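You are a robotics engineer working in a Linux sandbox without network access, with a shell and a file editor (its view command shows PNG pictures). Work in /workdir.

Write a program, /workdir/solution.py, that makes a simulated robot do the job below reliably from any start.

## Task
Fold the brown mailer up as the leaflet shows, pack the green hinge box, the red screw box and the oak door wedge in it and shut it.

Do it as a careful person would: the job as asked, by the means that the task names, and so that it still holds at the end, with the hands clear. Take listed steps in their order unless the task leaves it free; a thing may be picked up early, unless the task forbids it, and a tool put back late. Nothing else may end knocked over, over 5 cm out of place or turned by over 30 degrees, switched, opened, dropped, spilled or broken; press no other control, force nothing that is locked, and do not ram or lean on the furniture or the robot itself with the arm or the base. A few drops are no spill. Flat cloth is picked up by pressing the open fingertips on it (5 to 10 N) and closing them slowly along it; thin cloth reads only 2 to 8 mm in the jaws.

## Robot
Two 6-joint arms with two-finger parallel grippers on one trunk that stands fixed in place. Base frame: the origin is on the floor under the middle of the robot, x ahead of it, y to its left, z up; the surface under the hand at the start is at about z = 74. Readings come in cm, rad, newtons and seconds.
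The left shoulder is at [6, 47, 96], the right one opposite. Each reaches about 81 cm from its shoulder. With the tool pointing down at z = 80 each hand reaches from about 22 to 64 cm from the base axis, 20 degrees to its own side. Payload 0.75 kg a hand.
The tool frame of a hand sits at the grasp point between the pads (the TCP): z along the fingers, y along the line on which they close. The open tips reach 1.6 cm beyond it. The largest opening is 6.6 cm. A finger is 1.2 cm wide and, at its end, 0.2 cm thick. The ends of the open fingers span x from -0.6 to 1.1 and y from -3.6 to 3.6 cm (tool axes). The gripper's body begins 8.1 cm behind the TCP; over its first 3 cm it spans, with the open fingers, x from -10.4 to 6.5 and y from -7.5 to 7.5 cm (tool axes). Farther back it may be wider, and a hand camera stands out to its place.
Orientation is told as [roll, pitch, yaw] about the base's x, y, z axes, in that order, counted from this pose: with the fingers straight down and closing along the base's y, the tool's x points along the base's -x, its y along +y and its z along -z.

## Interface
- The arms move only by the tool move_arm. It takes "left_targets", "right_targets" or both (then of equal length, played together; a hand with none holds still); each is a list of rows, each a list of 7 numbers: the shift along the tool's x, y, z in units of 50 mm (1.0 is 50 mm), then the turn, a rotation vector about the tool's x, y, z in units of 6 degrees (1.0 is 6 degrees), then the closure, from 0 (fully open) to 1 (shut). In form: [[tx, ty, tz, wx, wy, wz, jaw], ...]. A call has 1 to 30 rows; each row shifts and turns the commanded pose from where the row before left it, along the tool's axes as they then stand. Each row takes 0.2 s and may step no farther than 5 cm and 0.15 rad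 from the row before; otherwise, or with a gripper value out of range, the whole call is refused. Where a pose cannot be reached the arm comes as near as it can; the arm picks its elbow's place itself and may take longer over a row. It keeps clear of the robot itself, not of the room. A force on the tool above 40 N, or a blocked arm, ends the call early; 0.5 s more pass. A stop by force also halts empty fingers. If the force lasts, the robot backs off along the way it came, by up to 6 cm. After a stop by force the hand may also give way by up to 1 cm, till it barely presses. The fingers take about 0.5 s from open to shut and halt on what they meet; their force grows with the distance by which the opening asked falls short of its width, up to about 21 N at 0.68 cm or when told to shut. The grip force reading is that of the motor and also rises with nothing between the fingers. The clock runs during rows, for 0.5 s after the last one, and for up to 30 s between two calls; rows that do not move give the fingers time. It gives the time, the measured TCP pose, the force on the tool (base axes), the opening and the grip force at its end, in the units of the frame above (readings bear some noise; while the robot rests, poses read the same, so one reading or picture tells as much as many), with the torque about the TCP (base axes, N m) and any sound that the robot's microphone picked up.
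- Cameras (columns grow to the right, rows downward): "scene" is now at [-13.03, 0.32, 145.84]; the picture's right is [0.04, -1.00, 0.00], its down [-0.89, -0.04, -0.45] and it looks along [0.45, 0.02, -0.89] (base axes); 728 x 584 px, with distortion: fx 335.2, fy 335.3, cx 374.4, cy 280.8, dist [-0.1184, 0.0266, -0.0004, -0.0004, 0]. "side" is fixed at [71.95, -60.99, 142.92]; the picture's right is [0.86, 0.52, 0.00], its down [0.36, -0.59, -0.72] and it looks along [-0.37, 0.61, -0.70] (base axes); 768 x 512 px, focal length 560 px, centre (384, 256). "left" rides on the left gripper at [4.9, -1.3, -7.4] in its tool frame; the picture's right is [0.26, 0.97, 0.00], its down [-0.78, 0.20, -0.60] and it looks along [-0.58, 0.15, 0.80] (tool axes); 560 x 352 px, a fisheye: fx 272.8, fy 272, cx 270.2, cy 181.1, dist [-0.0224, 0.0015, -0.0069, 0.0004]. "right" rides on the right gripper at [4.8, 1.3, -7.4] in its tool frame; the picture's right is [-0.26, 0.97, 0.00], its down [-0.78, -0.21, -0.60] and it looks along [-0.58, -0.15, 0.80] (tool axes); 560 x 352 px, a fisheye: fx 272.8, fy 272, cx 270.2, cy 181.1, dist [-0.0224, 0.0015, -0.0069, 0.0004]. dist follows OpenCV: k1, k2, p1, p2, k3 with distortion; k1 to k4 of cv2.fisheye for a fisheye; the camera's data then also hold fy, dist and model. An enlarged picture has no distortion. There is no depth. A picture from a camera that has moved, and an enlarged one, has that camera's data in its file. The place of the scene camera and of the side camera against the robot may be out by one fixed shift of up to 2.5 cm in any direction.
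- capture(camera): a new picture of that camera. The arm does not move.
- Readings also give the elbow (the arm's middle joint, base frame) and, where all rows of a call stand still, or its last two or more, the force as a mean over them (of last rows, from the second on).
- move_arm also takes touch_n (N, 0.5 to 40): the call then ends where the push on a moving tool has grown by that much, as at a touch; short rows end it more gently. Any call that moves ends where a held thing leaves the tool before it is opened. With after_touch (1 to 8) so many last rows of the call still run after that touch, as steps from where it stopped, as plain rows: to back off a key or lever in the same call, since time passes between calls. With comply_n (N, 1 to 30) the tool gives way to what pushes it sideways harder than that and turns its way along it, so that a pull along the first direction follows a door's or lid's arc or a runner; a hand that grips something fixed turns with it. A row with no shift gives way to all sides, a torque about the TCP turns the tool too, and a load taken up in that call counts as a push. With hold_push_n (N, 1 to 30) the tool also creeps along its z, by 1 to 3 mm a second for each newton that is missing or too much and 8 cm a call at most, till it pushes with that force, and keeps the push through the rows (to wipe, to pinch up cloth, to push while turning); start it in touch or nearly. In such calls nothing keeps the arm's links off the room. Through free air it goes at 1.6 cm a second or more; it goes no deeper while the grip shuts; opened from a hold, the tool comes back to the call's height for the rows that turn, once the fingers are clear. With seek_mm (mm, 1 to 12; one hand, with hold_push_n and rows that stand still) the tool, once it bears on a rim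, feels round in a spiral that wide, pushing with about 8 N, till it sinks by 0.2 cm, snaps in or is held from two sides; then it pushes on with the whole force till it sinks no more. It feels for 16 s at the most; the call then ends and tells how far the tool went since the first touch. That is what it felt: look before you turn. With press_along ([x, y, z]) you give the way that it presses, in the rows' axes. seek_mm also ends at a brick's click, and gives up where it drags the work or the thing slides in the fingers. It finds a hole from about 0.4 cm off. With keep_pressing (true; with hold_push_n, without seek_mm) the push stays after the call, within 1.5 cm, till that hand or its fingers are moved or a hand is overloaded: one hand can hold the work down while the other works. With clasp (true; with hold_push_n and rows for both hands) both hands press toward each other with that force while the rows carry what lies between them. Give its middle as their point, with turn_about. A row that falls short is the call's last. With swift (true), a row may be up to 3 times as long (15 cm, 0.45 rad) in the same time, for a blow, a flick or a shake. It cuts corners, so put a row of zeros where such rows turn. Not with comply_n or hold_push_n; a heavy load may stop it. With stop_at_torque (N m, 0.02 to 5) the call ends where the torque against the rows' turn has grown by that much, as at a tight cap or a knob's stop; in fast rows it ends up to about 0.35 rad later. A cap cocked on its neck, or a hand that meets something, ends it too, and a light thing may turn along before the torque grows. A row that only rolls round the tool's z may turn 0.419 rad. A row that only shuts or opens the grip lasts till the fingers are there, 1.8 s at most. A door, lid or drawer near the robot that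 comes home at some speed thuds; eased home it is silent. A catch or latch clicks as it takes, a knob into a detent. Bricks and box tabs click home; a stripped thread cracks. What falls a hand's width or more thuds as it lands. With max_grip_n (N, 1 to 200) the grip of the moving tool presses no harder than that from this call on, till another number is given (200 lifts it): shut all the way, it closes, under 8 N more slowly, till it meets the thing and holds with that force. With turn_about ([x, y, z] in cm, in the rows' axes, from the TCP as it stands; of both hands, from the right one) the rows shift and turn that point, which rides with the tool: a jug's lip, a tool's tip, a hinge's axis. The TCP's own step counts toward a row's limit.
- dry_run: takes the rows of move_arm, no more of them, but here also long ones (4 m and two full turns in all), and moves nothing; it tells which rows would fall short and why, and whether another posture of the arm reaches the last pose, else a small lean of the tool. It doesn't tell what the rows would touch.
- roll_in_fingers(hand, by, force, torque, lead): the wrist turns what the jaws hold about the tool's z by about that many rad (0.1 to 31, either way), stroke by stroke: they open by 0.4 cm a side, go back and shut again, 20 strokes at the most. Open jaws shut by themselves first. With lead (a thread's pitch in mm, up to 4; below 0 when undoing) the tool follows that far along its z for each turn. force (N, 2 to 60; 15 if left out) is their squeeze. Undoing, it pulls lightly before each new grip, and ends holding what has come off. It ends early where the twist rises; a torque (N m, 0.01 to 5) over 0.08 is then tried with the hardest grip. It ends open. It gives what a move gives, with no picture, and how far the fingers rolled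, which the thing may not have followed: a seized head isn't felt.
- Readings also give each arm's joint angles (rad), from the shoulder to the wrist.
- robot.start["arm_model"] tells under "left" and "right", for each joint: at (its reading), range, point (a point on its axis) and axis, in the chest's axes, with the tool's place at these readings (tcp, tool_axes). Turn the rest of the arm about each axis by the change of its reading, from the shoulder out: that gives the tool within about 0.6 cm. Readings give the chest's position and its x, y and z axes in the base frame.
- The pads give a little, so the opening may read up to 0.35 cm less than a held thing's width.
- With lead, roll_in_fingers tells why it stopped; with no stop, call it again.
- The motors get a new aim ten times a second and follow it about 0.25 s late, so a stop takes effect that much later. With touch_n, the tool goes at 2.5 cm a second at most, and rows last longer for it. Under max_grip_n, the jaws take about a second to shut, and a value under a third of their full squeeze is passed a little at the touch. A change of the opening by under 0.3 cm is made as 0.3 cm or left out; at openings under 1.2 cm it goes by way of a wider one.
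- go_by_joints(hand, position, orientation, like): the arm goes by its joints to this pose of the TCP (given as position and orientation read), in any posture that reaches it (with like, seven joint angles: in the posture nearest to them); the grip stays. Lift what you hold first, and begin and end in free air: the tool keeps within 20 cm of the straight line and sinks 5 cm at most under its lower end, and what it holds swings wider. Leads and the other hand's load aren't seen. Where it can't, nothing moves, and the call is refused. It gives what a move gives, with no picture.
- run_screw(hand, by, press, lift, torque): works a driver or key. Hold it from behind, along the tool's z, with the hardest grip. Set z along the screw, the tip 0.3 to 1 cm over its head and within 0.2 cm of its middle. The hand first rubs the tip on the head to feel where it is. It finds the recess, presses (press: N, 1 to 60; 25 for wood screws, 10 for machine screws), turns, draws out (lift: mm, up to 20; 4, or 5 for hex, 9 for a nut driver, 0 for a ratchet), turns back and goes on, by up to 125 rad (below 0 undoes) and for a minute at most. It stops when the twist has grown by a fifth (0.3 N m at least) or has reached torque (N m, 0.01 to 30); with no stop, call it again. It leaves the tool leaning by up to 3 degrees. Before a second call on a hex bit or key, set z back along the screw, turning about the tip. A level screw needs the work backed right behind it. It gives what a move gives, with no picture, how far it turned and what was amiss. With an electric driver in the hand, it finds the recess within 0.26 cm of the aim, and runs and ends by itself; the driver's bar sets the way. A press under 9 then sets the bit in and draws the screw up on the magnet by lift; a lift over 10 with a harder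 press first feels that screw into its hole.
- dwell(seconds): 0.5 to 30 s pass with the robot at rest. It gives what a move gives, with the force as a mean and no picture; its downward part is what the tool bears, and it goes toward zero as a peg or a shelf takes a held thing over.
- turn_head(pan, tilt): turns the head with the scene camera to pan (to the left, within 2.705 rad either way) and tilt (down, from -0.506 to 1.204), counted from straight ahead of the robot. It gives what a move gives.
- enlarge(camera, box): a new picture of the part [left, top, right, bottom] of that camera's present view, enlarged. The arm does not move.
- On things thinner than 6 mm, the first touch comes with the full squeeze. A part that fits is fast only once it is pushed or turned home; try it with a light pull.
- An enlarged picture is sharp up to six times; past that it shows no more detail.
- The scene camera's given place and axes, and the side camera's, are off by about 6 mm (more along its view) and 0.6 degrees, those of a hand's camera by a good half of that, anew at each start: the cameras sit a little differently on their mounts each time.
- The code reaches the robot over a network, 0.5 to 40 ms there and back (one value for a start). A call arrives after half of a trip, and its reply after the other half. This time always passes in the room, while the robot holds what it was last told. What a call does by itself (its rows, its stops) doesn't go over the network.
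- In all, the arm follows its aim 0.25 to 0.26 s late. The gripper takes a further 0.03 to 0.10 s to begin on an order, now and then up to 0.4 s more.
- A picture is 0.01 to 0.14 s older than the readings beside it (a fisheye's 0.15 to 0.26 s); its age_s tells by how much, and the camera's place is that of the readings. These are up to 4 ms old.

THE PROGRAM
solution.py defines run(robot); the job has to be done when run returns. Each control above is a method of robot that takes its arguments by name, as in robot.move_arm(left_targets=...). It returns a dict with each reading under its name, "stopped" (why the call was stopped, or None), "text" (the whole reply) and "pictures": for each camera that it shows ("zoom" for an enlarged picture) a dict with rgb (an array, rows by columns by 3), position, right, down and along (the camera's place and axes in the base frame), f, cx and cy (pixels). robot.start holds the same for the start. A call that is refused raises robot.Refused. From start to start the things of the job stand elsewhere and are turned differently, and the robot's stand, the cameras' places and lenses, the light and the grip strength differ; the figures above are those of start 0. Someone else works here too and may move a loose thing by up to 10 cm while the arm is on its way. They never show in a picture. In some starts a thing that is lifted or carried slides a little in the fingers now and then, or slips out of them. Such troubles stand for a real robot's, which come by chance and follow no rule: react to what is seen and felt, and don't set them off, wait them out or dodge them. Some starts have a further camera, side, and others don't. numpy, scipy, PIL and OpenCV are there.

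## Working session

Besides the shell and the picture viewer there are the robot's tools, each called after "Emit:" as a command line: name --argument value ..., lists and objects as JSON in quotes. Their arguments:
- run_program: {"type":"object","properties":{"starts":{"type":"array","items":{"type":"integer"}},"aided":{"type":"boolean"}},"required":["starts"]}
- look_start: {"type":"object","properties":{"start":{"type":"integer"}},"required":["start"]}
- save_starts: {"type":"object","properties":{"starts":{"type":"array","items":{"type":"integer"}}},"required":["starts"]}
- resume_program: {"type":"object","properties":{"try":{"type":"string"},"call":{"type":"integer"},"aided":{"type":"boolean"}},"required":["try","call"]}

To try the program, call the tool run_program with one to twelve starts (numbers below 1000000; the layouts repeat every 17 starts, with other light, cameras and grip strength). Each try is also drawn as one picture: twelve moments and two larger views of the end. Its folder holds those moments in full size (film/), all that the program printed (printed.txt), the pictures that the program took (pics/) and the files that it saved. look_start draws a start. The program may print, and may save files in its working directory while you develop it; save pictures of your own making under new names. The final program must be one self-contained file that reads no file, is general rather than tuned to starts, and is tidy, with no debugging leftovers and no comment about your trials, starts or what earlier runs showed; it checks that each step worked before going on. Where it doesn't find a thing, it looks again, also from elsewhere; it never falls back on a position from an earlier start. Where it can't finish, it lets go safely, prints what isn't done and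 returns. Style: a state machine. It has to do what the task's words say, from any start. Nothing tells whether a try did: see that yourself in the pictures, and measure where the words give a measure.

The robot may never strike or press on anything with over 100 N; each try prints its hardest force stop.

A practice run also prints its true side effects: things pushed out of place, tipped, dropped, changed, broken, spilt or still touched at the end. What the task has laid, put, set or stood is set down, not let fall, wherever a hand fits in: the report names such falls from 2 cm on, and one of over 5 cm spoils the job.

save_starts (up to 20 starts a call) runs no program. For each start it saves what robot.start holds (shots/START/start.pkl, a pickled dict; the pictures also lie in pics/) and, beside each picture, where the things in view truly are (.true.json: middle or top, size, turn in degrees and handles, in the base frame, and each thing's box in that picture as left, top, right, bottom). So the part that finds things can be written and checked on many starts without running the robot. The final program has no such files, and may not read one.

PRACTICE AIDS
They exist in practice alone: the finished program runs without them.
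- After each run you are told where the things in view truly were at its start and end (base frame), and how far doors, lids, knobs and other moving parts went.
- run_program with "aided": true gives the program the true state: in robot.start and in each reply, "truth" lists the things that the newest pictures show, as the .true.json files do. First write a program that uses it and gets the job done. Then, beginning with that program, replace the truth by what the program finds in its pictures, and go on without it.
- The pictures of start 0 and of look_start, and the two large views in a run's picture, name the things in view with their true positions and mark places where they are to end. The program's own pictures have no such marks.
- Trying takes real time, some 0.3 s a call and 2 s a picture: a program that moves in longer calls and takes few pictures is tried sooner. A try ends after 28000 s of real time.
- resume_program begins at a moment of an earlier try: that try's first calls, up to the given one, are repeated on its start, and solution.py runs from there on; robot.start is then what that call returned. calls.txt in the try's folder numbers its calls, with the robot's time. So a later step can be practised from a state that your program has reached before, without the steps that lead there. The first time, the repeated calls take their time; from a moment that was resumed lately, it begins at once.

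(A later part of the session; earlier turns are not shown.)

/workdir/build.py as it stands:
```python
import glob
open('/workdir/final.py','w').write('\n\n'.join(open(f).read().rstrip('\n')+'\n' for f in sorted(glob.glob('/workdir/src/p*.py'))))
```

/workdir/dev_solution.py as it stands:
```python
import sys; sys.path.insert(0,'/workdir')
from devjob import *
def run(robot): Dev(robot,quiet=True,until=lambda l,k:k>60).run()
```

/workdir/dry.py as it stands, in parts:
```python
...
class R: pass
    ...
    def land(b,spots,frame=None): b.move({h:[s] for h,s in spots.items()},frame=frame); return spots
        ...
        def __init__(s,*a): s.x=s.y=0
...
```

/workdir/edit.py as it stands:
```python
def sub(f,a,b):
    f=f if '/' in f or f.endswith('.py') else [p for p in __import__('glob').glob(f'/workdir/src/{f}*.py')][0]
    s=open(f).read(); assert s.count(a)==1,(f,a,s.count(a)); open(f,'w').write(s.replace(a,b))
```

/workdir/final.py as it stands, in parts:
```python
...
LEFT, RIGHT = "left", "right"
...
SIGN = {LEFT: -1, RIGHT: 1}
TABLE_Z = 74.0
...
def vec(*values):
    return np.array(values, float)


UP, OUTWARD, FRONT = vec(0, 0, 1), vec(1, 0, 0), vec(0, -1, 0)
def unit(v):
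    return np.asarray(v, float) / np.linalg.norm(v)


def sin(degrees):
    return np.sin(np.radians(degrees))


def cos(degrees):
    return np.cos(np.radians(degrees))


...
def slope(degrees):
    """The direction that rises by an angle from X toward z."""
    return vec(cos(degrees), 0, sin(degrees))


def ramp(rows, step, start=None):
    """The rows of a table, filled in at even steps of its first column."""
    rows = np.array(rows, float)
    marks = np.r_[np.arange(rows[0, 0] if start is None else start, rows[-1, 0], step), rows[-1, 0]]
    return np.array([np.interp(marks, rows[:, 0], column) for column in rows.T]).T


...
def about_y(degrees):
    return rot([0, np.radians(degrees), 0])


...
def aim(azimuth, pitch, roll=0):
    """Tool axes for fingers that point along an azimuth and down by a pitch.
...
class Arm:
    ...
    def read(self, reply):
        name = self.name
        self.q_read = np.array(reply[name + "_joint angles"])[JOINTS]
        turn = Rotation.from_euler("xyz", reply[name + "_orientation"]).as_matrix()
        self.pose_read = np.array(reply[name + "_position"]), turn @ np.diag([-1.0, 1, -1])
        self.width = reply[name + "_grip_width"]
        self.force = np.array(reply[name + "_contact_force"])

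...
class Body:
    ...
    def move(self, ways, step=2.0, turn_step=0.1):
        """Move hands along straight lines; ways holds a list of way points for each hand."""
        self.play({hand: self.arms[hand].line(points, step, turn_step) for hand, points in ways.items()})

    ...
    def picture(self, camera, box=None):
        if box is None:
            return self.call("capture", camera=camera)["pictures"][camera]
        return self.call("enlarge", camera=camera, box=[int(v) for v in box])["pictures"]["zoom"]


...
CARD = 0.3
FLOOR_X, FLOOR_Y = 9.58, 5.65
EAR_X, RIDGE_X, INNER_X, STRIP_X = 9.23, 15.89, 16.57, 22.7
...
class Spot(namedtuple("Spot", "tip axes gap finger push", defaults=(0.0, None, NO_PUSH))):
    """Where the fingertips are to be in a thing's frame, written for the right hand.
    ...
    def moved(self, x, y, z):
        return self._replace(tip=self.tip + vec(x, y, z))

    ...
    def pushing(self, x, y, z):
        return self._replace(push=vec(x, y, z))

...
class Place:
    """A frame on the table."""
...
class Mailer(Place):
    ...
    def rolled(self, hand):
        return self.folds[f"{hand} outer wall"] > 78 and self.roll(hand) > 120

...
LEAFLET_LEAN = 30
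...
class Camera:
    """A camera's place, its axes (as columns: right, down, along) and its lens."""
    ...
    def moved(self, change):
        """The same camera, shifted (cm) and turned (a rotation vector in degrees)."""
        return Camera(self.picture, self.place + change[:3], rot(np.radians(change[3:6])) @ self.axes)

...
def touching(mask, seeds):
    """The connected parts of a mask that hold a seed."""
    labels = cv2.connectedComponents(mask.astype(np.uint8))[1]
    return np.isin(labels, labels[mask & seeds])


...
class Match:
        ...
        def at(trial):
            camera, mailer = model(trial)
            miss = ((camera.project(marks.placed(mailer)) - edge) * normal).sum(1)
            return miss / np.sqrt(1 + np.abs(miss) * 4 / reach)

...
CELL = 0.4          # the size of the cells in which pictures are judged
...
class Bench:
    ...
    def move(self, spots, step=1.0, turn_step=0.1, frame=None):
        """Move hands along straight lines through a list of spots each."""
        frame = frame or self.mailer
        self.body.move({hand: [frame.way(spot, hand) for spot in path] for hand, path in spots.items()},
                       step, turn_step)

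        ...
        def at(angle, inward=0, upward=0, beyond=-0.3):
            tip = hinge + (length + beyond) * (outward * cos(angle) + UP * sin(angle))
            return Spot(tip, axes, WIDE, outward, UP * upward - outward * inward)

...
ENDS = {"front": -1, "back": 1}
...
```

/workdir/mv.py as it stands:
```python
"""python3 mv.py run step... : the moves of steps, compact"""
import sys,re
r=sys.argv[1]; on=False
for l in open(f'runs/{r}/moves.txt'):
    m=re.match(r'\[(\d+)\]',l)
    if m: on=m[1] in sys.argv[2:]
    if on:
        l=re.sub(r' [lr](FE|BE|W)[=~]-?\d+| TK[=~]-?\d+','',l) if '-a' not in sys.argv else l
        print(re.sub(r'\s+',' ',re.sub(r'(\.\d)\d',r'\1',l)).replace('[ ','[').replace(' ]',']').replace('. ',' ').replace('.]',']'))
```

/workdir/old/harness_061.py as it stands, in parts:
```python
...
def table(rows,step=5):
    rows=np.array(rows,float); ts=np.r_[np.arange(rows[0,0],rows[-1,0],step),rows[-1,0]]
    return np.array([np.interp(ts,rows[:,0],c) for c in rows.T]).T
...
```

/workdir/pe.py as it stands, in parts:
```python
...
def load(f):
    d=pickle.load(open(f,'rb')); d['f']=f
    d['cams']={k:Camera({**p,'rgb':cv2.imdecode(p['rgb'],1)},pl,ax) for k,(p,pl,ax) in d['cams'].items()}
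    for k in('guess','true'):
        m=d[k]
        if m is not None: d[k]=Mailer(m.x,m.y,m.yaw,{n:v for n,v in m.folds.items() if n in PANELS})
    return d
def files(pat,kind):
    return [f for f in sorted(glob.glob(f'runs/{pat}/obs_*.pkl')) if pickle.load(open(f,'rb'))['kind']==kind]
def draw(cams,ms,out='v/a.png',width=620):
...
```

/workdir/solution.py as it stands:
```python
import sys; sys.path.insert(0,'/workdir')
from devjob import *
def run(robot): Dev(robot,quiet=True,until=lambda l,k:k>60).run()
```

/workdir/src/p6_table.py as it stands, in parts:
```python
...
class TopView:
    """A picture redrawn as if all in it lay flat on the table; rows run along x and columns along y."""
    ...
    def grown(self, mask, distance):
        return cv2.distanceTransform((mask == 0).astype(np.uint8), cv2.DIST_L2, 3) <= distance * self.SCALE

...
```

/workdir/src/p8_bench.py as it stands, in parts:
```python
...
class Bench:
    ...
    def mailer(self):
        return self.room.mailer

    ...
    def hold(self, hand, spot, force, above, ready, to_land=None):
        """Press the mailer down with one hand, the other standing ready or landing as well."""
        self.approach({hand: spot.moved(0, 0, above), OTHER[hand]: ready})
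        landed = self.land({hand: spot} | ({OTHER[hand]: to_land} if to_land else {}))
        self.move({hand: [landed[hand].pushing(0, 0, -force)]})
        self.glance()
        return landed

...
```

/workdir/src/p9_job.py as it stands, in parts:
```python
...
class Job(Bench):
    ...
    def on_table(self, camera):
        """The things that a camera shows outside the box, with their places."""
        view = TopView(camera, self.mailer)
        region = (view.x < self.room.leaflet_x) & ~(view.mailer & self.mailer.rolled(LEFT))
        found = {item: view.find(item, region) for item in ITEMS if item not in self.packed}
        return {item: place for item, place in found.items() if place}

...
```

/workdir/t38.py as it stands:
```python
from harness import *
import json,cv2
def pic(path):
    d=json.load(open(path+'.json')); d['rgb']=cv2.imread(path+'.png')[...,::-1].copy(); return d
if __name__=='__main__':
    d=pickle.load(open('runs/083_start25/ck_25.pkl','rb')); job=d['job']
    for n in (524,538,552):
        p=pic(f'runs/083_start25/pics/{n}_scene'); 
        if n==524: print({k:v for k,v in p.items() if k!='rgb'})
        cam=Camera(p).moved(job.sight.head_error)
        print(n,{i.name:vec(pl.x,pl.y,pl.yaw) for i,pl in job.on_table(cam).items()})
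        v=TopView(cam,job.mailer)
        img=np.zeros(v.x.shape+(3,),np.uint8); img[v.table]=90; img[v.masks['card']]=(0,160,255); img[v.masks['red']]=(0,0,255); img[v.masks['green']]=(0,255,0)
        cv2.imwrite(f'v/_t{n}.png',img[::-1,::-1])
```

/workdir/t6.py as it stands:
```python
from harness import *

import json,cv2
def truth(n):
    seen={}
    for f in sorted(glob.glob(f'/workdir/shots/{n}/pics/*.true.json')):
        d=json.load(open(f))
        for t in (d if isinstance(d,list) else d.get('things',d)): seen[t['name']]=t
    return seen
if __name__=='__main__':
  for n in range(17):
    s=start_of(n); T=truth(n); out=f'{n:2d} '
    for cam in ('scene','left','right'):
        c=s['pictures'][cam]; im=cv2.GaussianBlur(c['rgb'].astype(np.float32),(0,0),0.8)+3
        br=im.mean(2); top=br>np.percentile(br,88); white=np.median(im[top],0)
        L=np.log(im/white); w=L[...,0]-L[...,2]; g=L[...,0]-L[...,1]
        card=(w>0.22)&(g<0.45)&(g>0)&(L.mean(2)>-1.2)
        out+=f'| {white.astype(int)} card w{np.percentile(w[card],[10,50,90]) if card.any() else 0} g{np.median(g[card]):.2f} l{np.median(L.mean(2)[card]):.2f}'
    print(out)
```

```bash
cd /workdir && export OMP_NUM_THREADS=1 && python3 mv.py 083_start20 18 | cut -c1-200; python3 mv.py 083_start18 20 | cut -c1-200; python3 mv.py 083_start28 16 17 | cut -c1-200;  python3 mv.py 083_start24 16 | cut -c1-200
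```

```text
[18] square_walls @360 
 363 r[0.2 -0.5 0.9]<[0 -1 1.3] F[-1 1 2] w4.0 B=85 F=84 lid~-22 |[39.1, 0.2, 74.1] -88 t0 
 364 r[0.2 -0.4 0.3]<[0 -1 -0.0] F[4 -3 11] w3.9 B=84 F=84 lid~-22 |[39.1, 0.3, 74.1] -88 t0 
 365 r[0.2 -0.4 0.3]<[0 -1 0.3] F[-7 7 20] w3.9 B=84 F=84 lid~-22 |[39.1, 0.3, 74.1] -88 t0 
 367 l[7.8 5.9 4.1]<[7.8 5.2 4.7] F[-4 11 -6] w0.0 B=92 F=84 lid=-22 |[38.9, 0.3, 74.1] -86 t0 
 369 l[16.2 9.2 5.1]<[16.8 8.6 5.3] F[-1 5 -4] w0.0 B=84 F=84 lid~-22 |[38.8, 0.3, 74.1] -86 t0 
 372 l[5.6 -5.8 5.2]<[6.3 -5.1 5.3] F[6 -10 4] w0.0 B=84 F=92 lid=-22 |[38.8, 0.3, 74.1] -86 t0 
 374 l[7.6 -7.0 5.6]<[7.3 -8.0 5.7] F[-5 1 -4] w0.0 B=84 F=85 lid=-22 |[38.8, 0.3, 74.1] -86 t0 
 375 r[0.3 -0.3 8.1]<[0.0 -1.0 8.8] F[0 -0 -3] w4.0 B=84 F=84 lid=-22 |[38.8, 0.3, 74.1] -86 t0 
[20] square_walls @401 
 404 r[0.1 -0.7 0.8]<[0 -1 1.3] F[1 -1 2] w3.9 B=86 F=87 lid~-22 |[39.1, 0.4, 74.1] -90 t0 
 405 r[-0.0 -0.8 0.5]<[0 -1 -0.0] F[8 -6 13] w3.9 B=85 F=87 lid~-22 |[39.3, 0.5, 74.1] -90 t0 
 406 r[0.0 -0.8 0.5]<[0 -1 0.5] F[-3 3 22] w3.9 B=85 F=87 lid~-22 |[39.3, 0.5, 74.1] -90 t0 
 408 l[8.0 5.9 4.1]<[7.8 5.2 4.7] F[-4 13 -6] w0.0 B=92 F=87 lid=-22 |[39.1, 0.6, 74.1] -89 t0 
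 410 l[16.3 9.3 4.9]<[16.8 8.6 5.3] F[-2 6 -5] w0.0 B=86 F=87 lid~-22 |[39.0, 0.6, 74.1] -88 t0 
 413 l[6.1 -5.6 4.9]<[6.3 -5.1 5.3] F[6 -13 4] w0.0 B=86 F=92 lid=-22 |[39.0, 0.6, 74.1] -89 t0 
 415 l[7.9 -7.2 5.6]<[7.3 -8.0 5.7] F[-4 2 -3] w0.0 B=86 F=88 lid=-22 |[39.1, 0.6, 74.1] -89 t0 
 416 r[0.1 -0.7 8.4]<[0.1 -1.1 9.0] F[-1 0 -3] w3.9 B=86 F=88 lid=-22 |[39.1, 0.6, 74.1] -89 t0 
[16] square_walls @325 
 328 r[0.4 -0.4 0.8]<[0 -1 1.3] F[-1 0 2] w4.0 B=85 F=86 lid~-22 |[39.3, -0.1, 74.1] -88 t0 
 329 r[0.4 -0.4 0.3]<[0 -1 -0.0] F[7 -6 13] w3.9 B=85 F=86 lid~-22 |[39.4, 0.0, 74.1] -88 t0 
 330 r[0.4 -0.3 0.3]<[0 -1 0.3] F[-3 2 26] w3.9 B=85 F=86 lid~-22 |[39.4, 0.0, 74.1] -88 t0 
 332 l[7.7 5.9 4.2]<[7.8 5.2 4.7] F[-3 13 -7] w0.0 B=92 F=86 lid=-22 |[39.2, 0.1, 74.1] -87 t0 
 334 l[15.9 9.1 5.4]<[16.8 8.6 5.3] F[-3 5 -4] w0.0 B=80 F=86 lid~-22 |[39.1, 0.1, 74.1] -87 t0 
 337 l[5.4 -5.8 5.2]<[6.3 -5.1 5.3] F[6 -10 4] w0.0 B=80 F=92 lid=-22 |[39.2, 0.1, 74.1] -87 t0 
 339 l[7.2 -7.5 5.8]<[7.3 -8.0 5.7] F[-5 1 -3] w0.0 B=80 F=86 lid=-22 |[39.2, 0.1, 74.1] -87 t0 
 340 r[0.6 -0.4 8.0]<[0.0 -1.0 8.8] F[1 -1 -4] w4.0 B=80 F=86 lid=-22 |[39.2, 0.1, 74.1] -87 t0 
[17] square_walls @345 
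 348 r[0.3 -0.9 0.7]<[0 -1 1.3] F[-1 2 1] w4.0 B=80 F=86 lid~-22 |[39.2, 0.1, 74.1] -87 t0 
 349 r[0.3 -0.9 0.3]<[0 -1 -0.0] F[9 -6 13] w3.9 B=80 F=86 lid~-22 |[39.3, 0.3, 74.1] -87 t0 
 350 r[0.4 -0.8 0.3]<[0 -1 0.3] F[2 1 26] w3.9 B=80 F=86 lid~-22 |[39.3, 0.3, 74.1] -87 t0 
 352 l[7.9 5.8 4.3]<[7.8 5.2 4.7] F[-4 12 -7] w0.0 B=92 F=86 lid=-22 |[39.1, 0.3, 74.1] -86 t0 
 354 l[16.2 8.8 5.3]<[16.8 8.6 5.3] F[-2 5 -4] w0.0 B=85 F=86 lid~-22 |[39.1, 0.4, 74.1] -86 t0 
 357 l[5.8 -5.7 5.2]<[6.3 -5.1 5.3] F[6 -9 3] w0.0 B=85 F=92 lid=-22 |[39.1, 0.4, 74.1] -86 t0 
 359 l[7.5 -7.2 5.8]<[7.3 -8.0 5.7] F[-4 2 -4] w0.0 B=85 F=86 lid=-22 |[39.1, 0.4, 74.1] -86 t0 
 360 r[0.5 -0.9 7.9]<[0.1 -1.1 8.8] F[0 -0 -3] w4.0 B=85 F=86 lid=-22 |[39.2, 0.4, 74.1] -86 t0 
[16] square_walls @326 
 329 r[0.0 -0.7 1.2]<[0 -1 1.3] F[-1 1 1] w4.0 B=86 F=87 lid~-22 |[39.1, 0.3, 74.1] -89 t0 
 330 r[0.0 -0.7 0.4]<[0 -1 -0.0] F[7 -5 12] w3.9 B=85 F=87 lid~-22 |[39.2, 0.3, 74.1] -89 t0 
 331 r[0 -0.8 0.4]<[0 -1 0.4] F[-5 4 21] w3.9 B=85 F=87 lid~-22 |[39.2, 0.3, 74.1] -89 t0 
 333 l[7.8 6.0 4.0]<[7.8 5.2 4.7] F[-3 10 -6] w0.0 B=92 F=87 lid=-22 |[38.9, 0.4, 74.1] -87 t0 
 335 l[16.1 9.2 4.8]<[16.8 8.6 5.3] F[-3 5 -3] w0.0 B=86 F=87 lid~-22 |[38.9, 0.4, 74.1] -87 t0 
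 338 l[5.7 -5.6 5]<[6.3 -5.1 5.3] F[7 -12 4] w0.0 B=86 F=92 lid=-22 |[38.9, 0.4, 74.1] -87 t0 
 340 l[7.6 -6.9 5.5]<[7.3 -8.0 5.7] F[-4 2 -2] w0.0 B=86 F=88 lid=-22 |[38.9, 0.4, 74.1] -87 t0 
 341 r[0.2 -0.6 8.2]<[0.0 -1.0 8.9] F[0 -0 -4] w4.0 B=85 F=88 lid=-22 |[38.9, 0.4, 74.1] -87 t0 
```

```bash
cd /workdir && export OMP_NUM_THREADS=1 && for r in 083_start24 083_start25 083_start26 083_start28 083_start33; do k=$(grep roll_sides runs/$r/log.txt | head -1 | sed -E 's/^\[([0-9]+)\].*/\1/'); python3 mv.py $r $k | sed -E 's/<\[[^]]*\]//g; s/F\[[^]]*\]//g; s/lid[~=]-?[0-9]+//; s/ \|\[[^]]*\]//' | cut -c1-150; done; ls runs | grep 082
```

```text
[21] roll_sides @411 
 415 l[7.9 0.3 3.0]  w1.8 r[7.9 -0.1 2.9]  w1.7 B~84 F=88 lI=77 lT=88  rI=84 rT=83 -86 t0 
 416 l[8.9 0.4 3.0]  w1.6 r[9.1 0.0 3.0]  w0.9 B~84 F=88 lI=86 lT=82  rI=109 rT=70 -86 t0 
 417 l[9.1 0.3 3.1]  w1.1 B~84 F=87 lI=110 lT=67  rI=110 rT=70 -86 t1 
 418 l[9.1 0.4 3.2]  w1.1 r[9.1 -0.0 3.3]  w0.9 B~84 F=87 lI=110 lT=68  rI=110 rT=70 -88 t1 
 419 l[9.2 0.3 3.1]  w0.8 B~84 F=87 lI=106 lT=74  rI=108 rT=72 -89 t0 
 420 l[9.2 0.3 3.2]  w2.2 B~84 F=87 lI=105 lT=74  rI=104 rT=76 -89 t3 
 421 l[9.1 0.1 2.9]  w2.2 B~84 F=87 lI=105 lT=74  rI=104 rT=76 -89 t3 
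 422 l[10.6 0.0 11.7]  w4.9 B~84 F~87 lI=105 lT=74  rI=104 rT=76 -89 t3 
 423 r[9.1 -0.1 3.1]  w0.9 B~84 F~87 lI=105 lT=74  rI=100 rT=80 -88 t1 
 424 r[9.1 -0.2 3.1]  w2.2 B~84 F~87 lI=105 lT=74  rI=100 rT=80 -88 t0 
 425 r[9.1 -0.6 2.7]  w2.2 B~84 F~87 lI=105 lT=74  rI=100 rT=80 -88 t0 
 426 r[10.3 -0.9 11.7]  w5.0 B~84 F~87 lI=105 lT=74  rI=100 rT=80 -88 t0 
[21] roll_sides @404 
 408 l[7.6 0.3 3.1]  w1.9 r[7.6 0.2 2.9]  w1.9 B~84 F=89 lI=71 lT=92  rI=70 rT=93 -89 t0 
 409 l[8.8 0.2 3]  w1.7 r[8.9 0.2 3.1]  w1.4 B~84 F=89 lI=80 lT=86  rI=96 rT=76 -89 t0 
 410 l[9.1 0.3 3.1]  w1.1 B~84 F=89 lI=108 lT=70  rI=108 rT=70 -88 t1 
 411 l[9.1 0.2 3.1]  w1.1 r[9.1 0.1 3.3]  w0.9 B~84 F=89 lI=108 lT=70  rI=110 rT=70 -89 t1 
 412 l[9.2 0.2 3.1]  w0.8 B~84 F=88 lI=100 lT=80  rI=108 rT=72 -90 t0 
 413 l[9.1 0.2 2.9]  w2.2 B~84 F=88 lI=99 lT=80  rI=104 rT=77 -90 t4 
 414 l[8.8 0.2 2.8]  w2.2 B~84 F=88 lI=99 lT=80  rI=103 rT=77 -89 t4 
 415 l[10.3 0.0 11.7]  w4.9 B~84 F~88 lI=99 lT=80  rI=103 rT=77 -89 t4 
 416 r[9.1 0.1 3.2]  w0.9 B~84 F~88 lI=99 lT=80  rI=100 rT=80 -89 t1 
 417 r[9.3 0.0 3.0]  w2.2 B~84 F~88 lI=99 lT=80  rI=99 rT=80 -89 t0 
 418 r[9.2 -0.3 2.8]  w2.2 B~84 F~88 lI=99 lT=80  rI=99 rT=80 -89 t0 
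 419 r[10.4 -0.5 11.6]  w4.9 B~84 F~88 lI=99 lT=80  rI=99 rT=80 -89 t0 
[22] roll_sides @425 
 429 l[8.3 0.2 2.9]  w1.3 r[8.1 0.3 3.0]  w1.5 B~84 F=87 lI=98 lT=74  rI=92 rT=78 -89 t0 
 430 l[9.2 0.1 2.8]  w0.9 r[9.1 0.2 3.0]  w0.9 B~84 F=87 lI=109 lT=71  rI=111 rT=69 -89 t0 
 431 l[9.2 0.2 2.9]  w0.9 r[9.1 0.2 3.0]  w0.9 B~84 F=87 lI=108 lT=72  rI=111 rT=70 -89 t0 
 432 l[9.3 0.2 3.0]  w0.9 B~84 F=87 lI=101 lT=80  rI=109 rT=71 -89 t1 
 433 l[9.4 0.2 2.6]  w2.2 B~84 F=87 lI=100 lT=79  rI=107 rT=73 -89 t3 
 434 l[9.5 -0.0 2.5]  w2.2 B~84 F=87 lI=100 lT=79  rI=106 rT=74 -89 t3 
 435 l[10.7 -0.1 11.6]  w4.9 B~84 F~87 lI=100 lT=79  rI=106 rT=74 -89 t3 
 436 r[9.1 0.3 3.2]  w0.9 B~84 F~87 lI=100 lT=79  rI=101 rT=80 -89 t1 
 437 r[9.4 0.1 2.9]  w2.2 B~84 F~87 lI=100 lT=79  rI=100 rT=79 -89 t0 
 438 r[9.3 -0.2 2.7]  w2.2 B~84 F~87 lI=100 lT=79  rI=100 rT=79 -89 t0 
 439 r[10.5 -0.5 11.8]  w4.9 B~84 F~87 lI=100 lT=79  rI=100 rT=79 -89 t0 
[22] roll_sides @431 
 435 l[8.3 0.3 3.0]  w1.3 r[8.5 0.3 2.8]  w1.1 B~82 F=86 lI=97 lT=74  rI=104 rT=71 -86 t0 
 436 l[9.1 0.3 3.0]  w0.9 r[9.3 0.3 2.8]  w0.8 B~82 F=86 lI=113 lT=67  rI=113 rT=67 -87 t0 
 437 l[9.0 0.3 3.3]  w0.8 r[9.3 0.3 2.8]  w0.8 B~82 F=86 lI=113 lT=67  rI=112 rT=68 -89 t1 
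 438 l[9.1 0.3 3.3]  w0.9 B~82 F=86 lI=101 lT=80  rI=111 rT=69 -90 t1 
 439 l[9.1 0.3 3.3]  w2.2 B~82 F=87 lI=101 lT=78  rI=108 rT=72 -90 t4 
 440 l[9.2 -0.1 2.8]  w2.2 B~82 F=87 lI=101 lT=78  rI=108 rT=72 -90 t4 
 441 l[10.2 -0.3 11.8]  w4.9 B~82 F~87 lI=101 lT=78  rI=108 rT=72 -90 t4 
 442 r[9.3 0.3 2.9]  w0.9 B~82 F~87 lI=101 lT=78  rI=101 rT=80 -90 t1 
 443 r[9.3 0.3 3.0]  w2.2 B~82 F~87 lI=101 lT=78  rI=101 rT=78 -90 t0 
 444 r[9.3 -0.1 2.5]  w2.2 B~82 F~87 lI=101 lT=78  rI=101 rT=78 -90 t0 
 445 r[10.5 -0.4 11.6]  w5.0 B~82 F~87 lI=101 lT=78  rI=101 rT=78 -90 t0 
[22] roll_sides @426 
 430 l[8.2 0.0 2.8]  w1.2 r[8.5 -0.0 2.8]  w1.3 B~84 F=87 lI=102 lT=72  rI=100 rT=73 -87 t0 
 431 l[9.0 -0.0 2.7]  w0.8 r[9.3 -0.1 2.8]  w0.8 B~84 F=86 lI=113 lT=67  rI=112 rT=68 -87 t0 
 432 l[9.1 -0.0 2.7]  w0.8 r[9.3 -0.0 2.8]  w0.8 B~84 F=86 lI=113 lT=67  rI=112 rT=68 -89 t0 
 433 l[9.1 0.0 2.9]  w0.9 B~84 F=86 lI=101 lT=80  rI=111 rT=69 -89 t1 
 434 l[9.2 -0.2 2.5]  w2.2 B~84 F=86 lI=100 lT=79  rI=107 rT=73 -90 t4 
 435 l[9.2 -0.5 2.3]  w2.2 B~84 F=87 lI=100 lT=79  rI=107 rT=73 -90 t4 
 436 l[10.4 -0.6 11.6]  w4.9 B~84 F~87 lI=100 lT=79  rI=107 rT=73 -89 t4 
 437 r[9.4 -0.1 3.0]  w0.9 B~84 F~87 lI=100 lT=79  rI=101 rT=80 -89 t1 
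 438 r[9.5 -0.0 3.1]  w2.2 B~84 F~87 lI=100 lT=79  rI=100 rT=79 -89 t0 
 439 r[9.6 -0.8 2.5]  w2.2 B~84 F~87 lI=100 lT=79  rI=100 rT=79 -89 t0 
 440 r[10.8 -1.0 11.7]  w5.0 B~84 F~87 lI=100 lT=79  rI=100 rT=79 -89 t0 
082_start22
```

```bash
cd /workdir && export OMP_NUM_THREADS=1 && python3 - <<'EOF'
from edit import sub
sub('p6','''            if not 0.25 * area < solid.sum() < 3.5 * area:
                continue
''','''            if not 0.25 * area < solid.sum() < 3.5 * area or self.hemmed_in(solid):
                continue
''')
sub('p6','''    def find(self, item, region):''','''    def hemmed_in(self, mask):
        """Whether a patch runs out of the view or has little bare table round it, as a piece of the furniture does."""
        near = self.grown(mask, 1)
        return near.sum() > near[1:-1, 1:-1].sum() or self.table[self.grown(mask, 2.5) & ~near].mean() < 0.4

    def find(self, item, region):''')
sub('p9','return self.arms[hand].width > 1.2','return self.arms[hand].width > 1.33')
sub('p9','''        self.hold(RIGHT, Spot(vec(-1, -3.3, CARD), aim(90, 66), 4), 12, 5, under.moved(6, 0, 2.5))''',
'''        holder = Spot(vec(-1, max(-3.3, DECK_X + 11.2 - self.mailer.x), CARD), aim(90, 66), 4)
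        self.hold(RIGHT, holder, 12, 5, under.moved(6, 0, 2.5))''')
sub('p9','if not mailer.near(self.first_place, 2.5, 6):','if not mailer.near(self.first_place, 2.5, 6) or mailer.x < self.first_place.x - 1.3:')
EOF
cat > t39.py <<'EOF'
from t38 import *
import glob
# every head picture of the later runs, and every recorded hand picture of an item
for r in sorted(glob.glob('runs/08[13]_start*')):
    cks=[pickle.load(open(f,'rb')) for f in sorted(glob.glob(r+'/ck_*.pkl'))]
    out=[]
    for f in sorted(glob.glob(r+'/obs_*.pkl')):
        d=pickle.load(open(f,'rb'))
        if d['kind']!='item': continue
        p,place,axes=d['cams']['hand']; p=dict(p); p['rgb']=cv2.imdecode(p['rgb'],1)
        item=[i for i in ITEMS if i.name in d['state']][0]; v=TopView(Camera(p,place,axes),d['guess']); t=d['items'][item.name]['centre']
        got=v.find(item,np.hypot(v.x-t[0],v.y-t[1])<17)
        if (got is None)!=(d['got'] is None): out.append((f,item.name,got,d['got']))
    job=[c for c in cks if c['job'].sight.arm_errors][0]['job']; last=[c for c in cks if c['job'].mailer and c['job'].mailer.rolled(LEFT) and c['job'].mailer.rolled(RIGHT)]
    fs=sorted(glob.glob(r+'/pics/*_scene.png'))[1:]
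    s=''
    for f in fs:
        n=int(f.split('/')[-1][:3]); cam=Camera(pic(f[:-4])).moved(job.sight.head_error)
        if n<90: continue
        j=job if n<250 or not last else last[0]['job']
        s+=f' {n}:'+','.join(f'{i.name[0]}{pl.x:.0f}/{pl.y:.0f}' for i,pl in j.on_table(cam).items())
    print(r[5:],out,s,flush=True)
EOF
python3 t39.py
```

```text
081_start17 []  98:g45/25,o50/-37,r30/-35 102:g45/25,o50/-37,r30/-35 104:g45/25,o50/-37,r30/-35 128:g45/42,o50/-37,r30/-35 152:g45/42,o50/-37,r32/-42 551:g45/42,o50/-37,r32/-42 575:o50/-37,r32/-42 598:r32/-42
081_start18 []  97:g44/23,o53/-35,r32/-28 101:g44/23,o53/-35,r32/-28 103:g44/23,o53/-35,r32/-28 127:g45/42,o53/-35,r32/-28 150:g45/42,o54/-42,r32/-28 173:g45/42,o54/-42,r31/-42
081_start22 []  97:g31/30,o26/-35,r39/-42 101:g31/30,o26/-35,r39/-42 103:g31/30,o26/-35,r39/-42 147:g31/42,o26/-35,r39/-42 170:g31/42,o31/-52,r39/-42 539:g31/42,o31/-52,r39/-42 563:o31/-52,r39/-42 587:r39/-42
081_start25 []  98:g29/26,o29/-48,r41/-42 102:g29/26,o29/-48,r41/-42 104:g29/26,o29/-48,r41/-42
081_start30 []  97:g39/39,o55/-29,r39/-31 101:g39/39,o55/-29,r39/-31 103:g39/39,o55/-29,r39/-31 127:g39/39,o53/-42,r39/-31 150:g39/39,o53/-42,r40/-42 590:g39/39,o53/-42,r40/-42 613:o53/-42,r40/-42 637:r40/-42
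081_start32 []  97:g34/34,o46/-28,r32/-36 101:g34/34,o46/-27,r31/-36 103:g34/34,o46/-28,r31/-37 127:g33/42,o46/-27,r31/-36 150:g33/42,o45/-42,r31/-36 568:g33/42,o45/-42,r31/-36 592:o45/-42,r31/-37 616:r31/-36
083_start18 []  97:g44/23,o53/-35,r32/-28 101:g44/23,o53/-35,r32/-28 103:g44/23,o53/-35,r32/-28 111:g44/23,o53/-35,r32/-28 129:g45/42,o53/-35,r31/-28 137:g45/42,o53/-35,r32/-28 154:g45/42,o54/-42,r32/-28 162:g45/42,o53/-42,r31/-28 179:g45/42,o54/-42,r31/-41 616:g45/42,o54/-42,r31/-41 635:o54/-42,r31/-41 642:o54/-42,r31/-41 661:r31/-41 668:r31/-41 686:
083_start20 []  97:g38/30,o51/-33,r24/-28 101:g38/30,o51/-33,r24/-28 103:g38/30,o51/-33,r24/-28 111:g38/30,o51/-33,r24/-28 129:g39/42,o51/-33,r24/-28 137:g39/42,o51/-33,r24/-28 155:g39/42,o52/-42,r24/-28 162:g39/42,o52/-42,r24/-28 179:g39/42,o52/-42,r31/-42 579:g39/42,o52/-42,r31/-42 596:g32/40,o52/-42,r31/-42 614:o52/-42,r31/-42 621:o52/-42,r31/-42 640:r31/-42 647:r31/-42 666:
083_start24 []  98:g41/30,o39/-42,r38/-29 102:g41/30,o39/-42,r38/-29 104:g41/30,o39/-42,r38/-30 112:g41/30,o39/-42,r38/-29 130:g41/42,o39/-42,r38/-29 138:g41/42,o39/-42,r38/-29 156:g41/42,o39/-42,r51/-41 503:g41/42,o39/-42,r52/-41 522:o39/-42,r51/-41 529:o39/-42,r51/-41 549:r51/-41 556:r51/-41 575:
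083_start25 []  98:g29/26,o29/-49,r41/-42 102:g29/26,o29/-49,r41/-42 104:g29/26,o29/-49,r41/-42 112:g29/26,o29/-49,r41/-42 130:g31/42,o29/-49,r41/-42 498:g31/42,o29/-49,r41/-42 517:o29/-48,r41/-42 524:o29/-49,r41/-42 538:o29/-49,r41/-42 552:o29/-48,r41/-42 571:r41/-42 578:r41/-42 597:
083_start26 []  98:g38/29,o29/-40,r35/-29 102:g38/29,o29/-40,r35/-29 104:g38/29,o29/-40,r35/-29 112:g38/29,o29/-40,r34/-29 130:g37/42,o29/-40,r35/-29 138:g37/42,o29/-40,r35/-29 155:g37/42,o29/-40,r41/-42 517:g37/42,o29/-40,r41/-42 536:o29/-40,r41/-42 543:o29/-40,r41/-42 562:r41/-42 569:r41/-42 588:
083_start28 []  97:g24/29,o39/-36,r54/-38 101:g24/29,o39/-36,r54/-38 103:g24/29,o39/-36,r54/-38 111:g24/29,o39/-36,r54/-38 129:g32/42,o39/-36,r54/-38 137:g32/42,o39/-36,r54/-38 155:g32/42,o39/-42,r54/-38 524:g32/42,o39/-42,r54/-38 543:o39/-42,r54/-38 550:o39/-42,r54/-38 574:o33/-46,r54/-38 593:r54/-38 600:r54/-38 619:
083_start31 []  97:g31/32,o53/-44,r51/-33 101:g31/32,o53/-44,r51/-33 103:g31/32,o53/-44,r51/-33 111:g31/32,o53/-44,r51/-33 129:g31/42,o53/-44,r51/-33 137:g31/42,o53/-44,r51/-33 155:g31/42,o53/-44,r41/-42 529:g31/42,o53/-44,r42/-40 548:o53/-44,r42/-40 555:o53/-44,r42/-40 575:r42/-40 582:r42/-40 601:
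083_start33 []  98:g41/31,o37/-33,r24/-42 102:g41/31,o37/-33,r24/-42 104:g41/31,o37/-33,r24/-42 112:g41/31,o37/-33,r24/-42 130:g40/42,o37/-33,r24/-42 138:g40/42,o37/-33,r24/-42 156:g40/42,o38/-42,r24/-42 517:g40/42,o38/-42,r24/-42 536:o38/-42,r24/-42 543:o38/-42,r24/-42 563:r24/-42 570:r24/-42 589:
```

```bash
cd /workdir && export OMP_NUM_THREADS=1 && python3 build.py && cat > tidy.py <<'EOF'
import ast,re,collections
src=open('final.py').read(); tree=ast.parse(src)
names=collections.Counter(re.findall(r'[A-Za-z_]\w*',src))
defs=set()
for n in ast.walk(tree):
    if isinstance(n,(ast.FunctionDef,ast.ClassDef)): defs.add(n.name)
    elif isinstance(n,ast.Name) and isinstance(n.ctx,ast.Store): defs.add(n.id)
    elif isinstance(n,ast.Attribute) and isinstance(n.ctx,ast.Store): defs.add(n.attr)
    elif isinstance(n,(ast.Import,ast.ImportFrom)): defs|={(a.asname or a.name) for a in n.names}
    elif isinstance(n,ast.arg): defs.add(n.arg)
print('used once:',[d for d in defs if names[d]<2])
print('long:',[(k+1,len(l)) for k,l in enumerate(src.split('\n')) if len(l)>120])
print('lines',src.count('\n'),'open(' in src,'truth' in src)
EOF
python3 tidy.py; python3 dry.py 8 2>&1 | tail -5
```

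```text
used once: ['WALL']
long: [(360, 121), (546, 123), (684, 125), (686, 134), (765, 124), (885, 124), (913, 125), (1126, 123), (1275, 125), (1278, 122), (1304, 121), (1310, 123), (1463, 127), (1552, 124), (1601, 125), (1841, 128), (1861, 125)]
lines 2010 False False
pack red screw box 37s cpu2.4 q4min 0.84  
fold_wings 29s cpu1.2 q4min 0.83  
crease_tuck_flap 31s cpu1.0 q4min 0.73  
tuck_in 20s cpu0.9 q4min 0.73  
press_lid 23s cpu0.7 q4min 0.73  
```

```bash
cd /workdir && export OMP_NUM_THREADS=1 && python3 - <<'EOF'
L=open('final.py').read().split('\n')
for k,l in enumerate(L):
    if len(l)>120: print(k+1,l)
EOF
cat edit.py
```

```text
360                 ("outer wall", "floor", FLOOR_X, [(FLOOR_X, -5.83), (RIDGE_X, -5.83), (RIDGE_X, 5.83), (FLOOR_X, 5.83)]),
546                 ((self.leaflet_x - points[:, 0]) * cos(LEAFLET_LEAN) + (points[:, 2] - TABLE_Z) * sin(LEAFLET_LEAN)).min(),
684         self.green = touching((redness < -0.06) & (light > np.interp(redness, [-0.3, -0.06], [-2.2, -0.9])), redness < -0.22)
686         self.table = (warmth < 0.19) & (warmth > np.minimum(-0.25 - 0.25 * light, -0.05)) & (np.abs(redness) < 0.12) & (light > -0.85)
765         self.evidence = cv2.resize(self.card - self.table, None, fx=1 / shrink, fy=1 / shrink, interpolation=cv2.INTER_AREA)
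885         super().__init__(camera.picture, CELL * camera.picture["f"] / np.linalg.norm(camera.place - mailer.origin - 3 * UP))
913             *({f"{hand} {panel}": range(-40, 141, 10)} for hand in HANDS for panel in ("front ear", "back ear", "lid wing")),
1126             starts = sorted((vec(self.x[solid].mean(), self.y[solid].mean(), yaw) for yaw in range(0, 360, 20)), key=score)
1275         spots = {hand: spot.moved(0, 0, max(-1.05 * spot.axes[2, 0], 0.5 * spot.axes[2, 0])) for hand, spot in spots.items()}
1278             self.move({hand: [spots[hand].moved(0, 0, -depth)] for hand in spots if hand not in landed}, 0.5, frame=frame)
1304         pressed = {hand: [spot.pushing(0, 0, -7)] for hand, spot in self.land(dict.fromkeys(hands, spot), start).items()}
1310         self.body.move({hand: [way._replace(push=way.push + 4 * unit(way.p - last.p)) for last, way in zip(path, path[1:])]
1463         return unmade + [f"{hand} {end} ear" for hand in HANDS for end in ENDS if self.mailer.folds[f"{hand} outer wall"] > 24]
1552         self.move({LEFT: [at(*row) for row in ramp([(5, 38, 1, 1), (70, 16, 13, 2.4), (110, -16, 20, 3.2)], 5)]}, 1.2, 0.12)
1601                      (90, 0.1, 4.7, 3, 4), (110, -1.5, 4.5, 2.5, 5), (125, -2.6, 4, 2.5, 7), (146, -3.9, 2.85, 2.5, 9.5)], 5,
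1841             spots = [Place(x, -SIGN[hand] * y, 0) for y in (42, 47, 52) for x in range(int(self.front_wall_place.x) - 8, 54, 2)]
1861             down = Spot(vec(x, 0.4, CARD + 0.45 + self.arms[hand].width / 2 * sin(abs(tilt))), about_y(tilt) @ aim(-90, 106))
def sub(f,a,b):
    f=f if '/' in f or f.endswith('.py') else [p for p in __import__('glob').glob(f'/workdir/src/{f}*.py')][0]
    s=open(f).read(); assert s.count(a)==1,(f,a,s.count(a)); open(f,'w').write(s.replace(a,b))
```

```bash
cd /workdir && export OMP_NUM_THREADS=1 && python3 - <<'EOF'
from edit import sub
sub('p2','WALL = 6.28\n','')
sub('p2','''("outer wall", "floor", FLOOR_X, [(FLOOR_X, -5.83), (RIDGE_X, -5.83), (RIDGE_X, 5.83), (FLOOR_X, 5.83)]),''','''("outer wall", "floor", FLOOR_X,
                 [(FLOOR_X, -5.83), (RIDGE_X, -5.83), (RIDGE_X, 5.83), (FLOOR_X, 5.83)]),''')
sub('p3','''((self.leaflet_x - points[:, 0]) * cos(LEAFLET_LEAN) + (points[:, 2] - TABLE_Z) * sin(LEAFLET_LEAN)).min(),''','''((points - vec(self.leaflet_x, 0, TABLE_Z)) @ slope(180 - LEAFLET_LEAN)).min(),''')
sub('p4_eyes','''        self.green = touching((redness < -0.06) & (light > np.interp(redness, [-0.3, -0.06], [-2.2, -0.9])), redness < -0.22)
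''','''        greenish = (redness < -0.06) & (light > np.interp(redness, [-0.3, -0.06], [-2.2, -0.9]))
        self.green = touching(greenish, redness < -0.22)
''')
sub('p4_eyes','''        self.table = (warmth < 0.19) & (warmth > np.minimum(-0.25 - 0.25 * light, -0.05)) & (np.abs(redness) < 0.12) & (light > -0.85)
''','''        pale = (warmth < 0.19) & (warmth > np.minimum(-0.25 - 0.25 * light, -0.05))
        self.table = pale & (np.abs(redness) < 0.12) & (light > -0.85)
''')
sub('p4_eyes','''cv2.resize(self.card - self.table, None, fx=1 / shrink, fy=1 / shrink, interpolation=cv2.INTER_AREA)''','''cv2.resize(self.card - self.table, None, fx=1 / shrink, fy=1 / shrink,
                                   interpolation=cv2.INTER_AREA)''')
sub('p4b','''        super().__init__(camera.picture, CELL * camera.picture["f"] / np.linalg.norm(camera.place - mailer.origin - 3 * UP))
''','''        distance = np.linalg.norm(camera.place - mailer.origin - 3 * UP)
        super().__init__(camera.picture, CELL * camera.picture["f"] / distance)
''')
sub('p4b','''*({f"{hand} {panel}": range(-40, 141, 10)} for hand in HANDS for panel in ("front ear", "back ear", "lid wing")),''','''*({f"{hand} {panel}": range(-40, 141, 10)}
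              for hand in HANDS for panel in ("front ear", "back ear", "lid wing")),''')
sub('p6','''            starts = sorted((vec(self.x[solid].mean(), self.y[solid].mean(), yaw) for yaw in range(0, 360, 20)), key=score)
''','''            middle = self.x[solid].mean(), self.y[solid].mean()
            starts = sorted((vec(*middle, yaw) for yaw in range(0, 360, 20)), key=score)
''')
sub('p8','''        spots = {hand: spot.moved(0, 0, max(-1.05 * spot.axes[2, 0], 0.5 * spot.axes[2, 0])) for hand, spot in spots.items()}
''','''        spots = {hand: spot.moved(0, 0, max(-1.05 * spot.axes[2, 0], 0.5 * spot.axes[2, 0]))
                 for hand, spot in spots.items()}
''')
sub('p8','''            self.move({hand: [spots[hand].moved(0, 0, -depth)] for hand in spots if hand not in landed}, 0.5, frame=frame)
''','''            lower = {hand: [spot.moved(0, 0, -depth)] for hand, spot in spots.items() if hand not in landed}
            self.move(lower, 0.5, frame=frame)
''')
sub('p8','''        pressed = {hand: [spot.pushing(0, 0, -7)] for hand, spot in self.land(dict.fromkeys(hands, spot), start).items()}
''','''        landed = self.land(dict.fromkeys(hands, spot), start)
        pressed = {hand: [landed[hand].pushing(0, 0, -7)] for hand in hands}
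''')
sub('p8','''        self.body.move({hand: [way._replace(push=way.push + 4 * unit(way.p - last.p)) for last, way in zip(path, path[1:])]
                        for hand, path in paths.items()}, 1.0, 0.05)
''','''        self.body.move({hand: [way._replace(push=way.push + 4 * unit(way.p - last.p))
                               for last, way in zip(path, path[1:])] for hand, path in paths.items()}, 1.0, 0.05)
''')
sub('p9','''        return unmade + [f"{hand} {end} ear" for hand in HANDS for end in ENDS if self.mailer.folds[f"{hand} outer wall"] > 24]
''','''        raised = [hand for hand in HANDS if self.mailer.folds[f"{hand} outer wall"] > 24]
        return unmade + [f"{hand} {end} ear" for hand in raised for end in ENDS]
''')
sub('p9','''        self.move({LEFT: [at(*row) for row in ramp([(5, 38, 1, 1), (70, 16, 13, 2.4), (110, -16, 20, 3.2)], 5)]}, 1.2, 0.12)
''','''        rows = ramp([(5, 38, 1, 1), (70, 16, 13, 2.4), (110, -16, 20, 3.2)], 5)
        self.move({LEFT: [at(*row) for row in rows]}, 1.2, 0.12)
''')
sub('p9','''(90, 0.1, 4.7, 3, 4), (110, -1.5, 4.5, 2.5, 5), (125, -2.6, 4, 2.5, 7), (146, -3.9, 2.85, 2.5, 9.5)], 5,
                    np.clip(''','''(90, 0.1, 4.7, 3, 4), (110, -1.5, 4.5, 2.5, 5), (125, -2.6, 4, 2.5, 7),
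                     (146, -3.9, 2.85, 2.5, 9.5)], 5, np.clip(''')
sub('p9','''            spots = [Place(x, -SIGN[hand] * y, 0) for y in (42, 47, 52) for x in range(int(self.front_wall_place.x) - 8, 54, 2)]
''','''            xs = range(int(self.front_wall_place.x) - 8, 54, 2)
            spots = [Place(x, -SIGN[hand] * y, 0) for y in (42, 47, 52) for x in xs]
''')
sub('p9','''            down = Spot(vec(x, 0.4, CARD + 0.45 + self.arms[hand].width / 2 * sin(abs(tilt))), about_y(tilt) @ aim(-90, 106))
''','''            height = CARD + 0.45 + self.arms[hand].width / 2 * sin(abs(tilt))
            down = Spot(vec(x, 0.4, height), about_y(tilt) @ aim(-90, 106))
''')
EOF
python3 build.py && python3 tidy.py && python3 dry.py 8 2>&1 | tail -3 && cp final.py solution.py && python3 -c "import solution"
```

```text
used once: []
long: []
lines 2023 False False
crease_tuck_flap 31s cpu0.9 q4min 0.73  
tuck_in 20s cpu0.8 q4min 0.73  
press_lid 23s cpu0.7 q4min 0.73  
```

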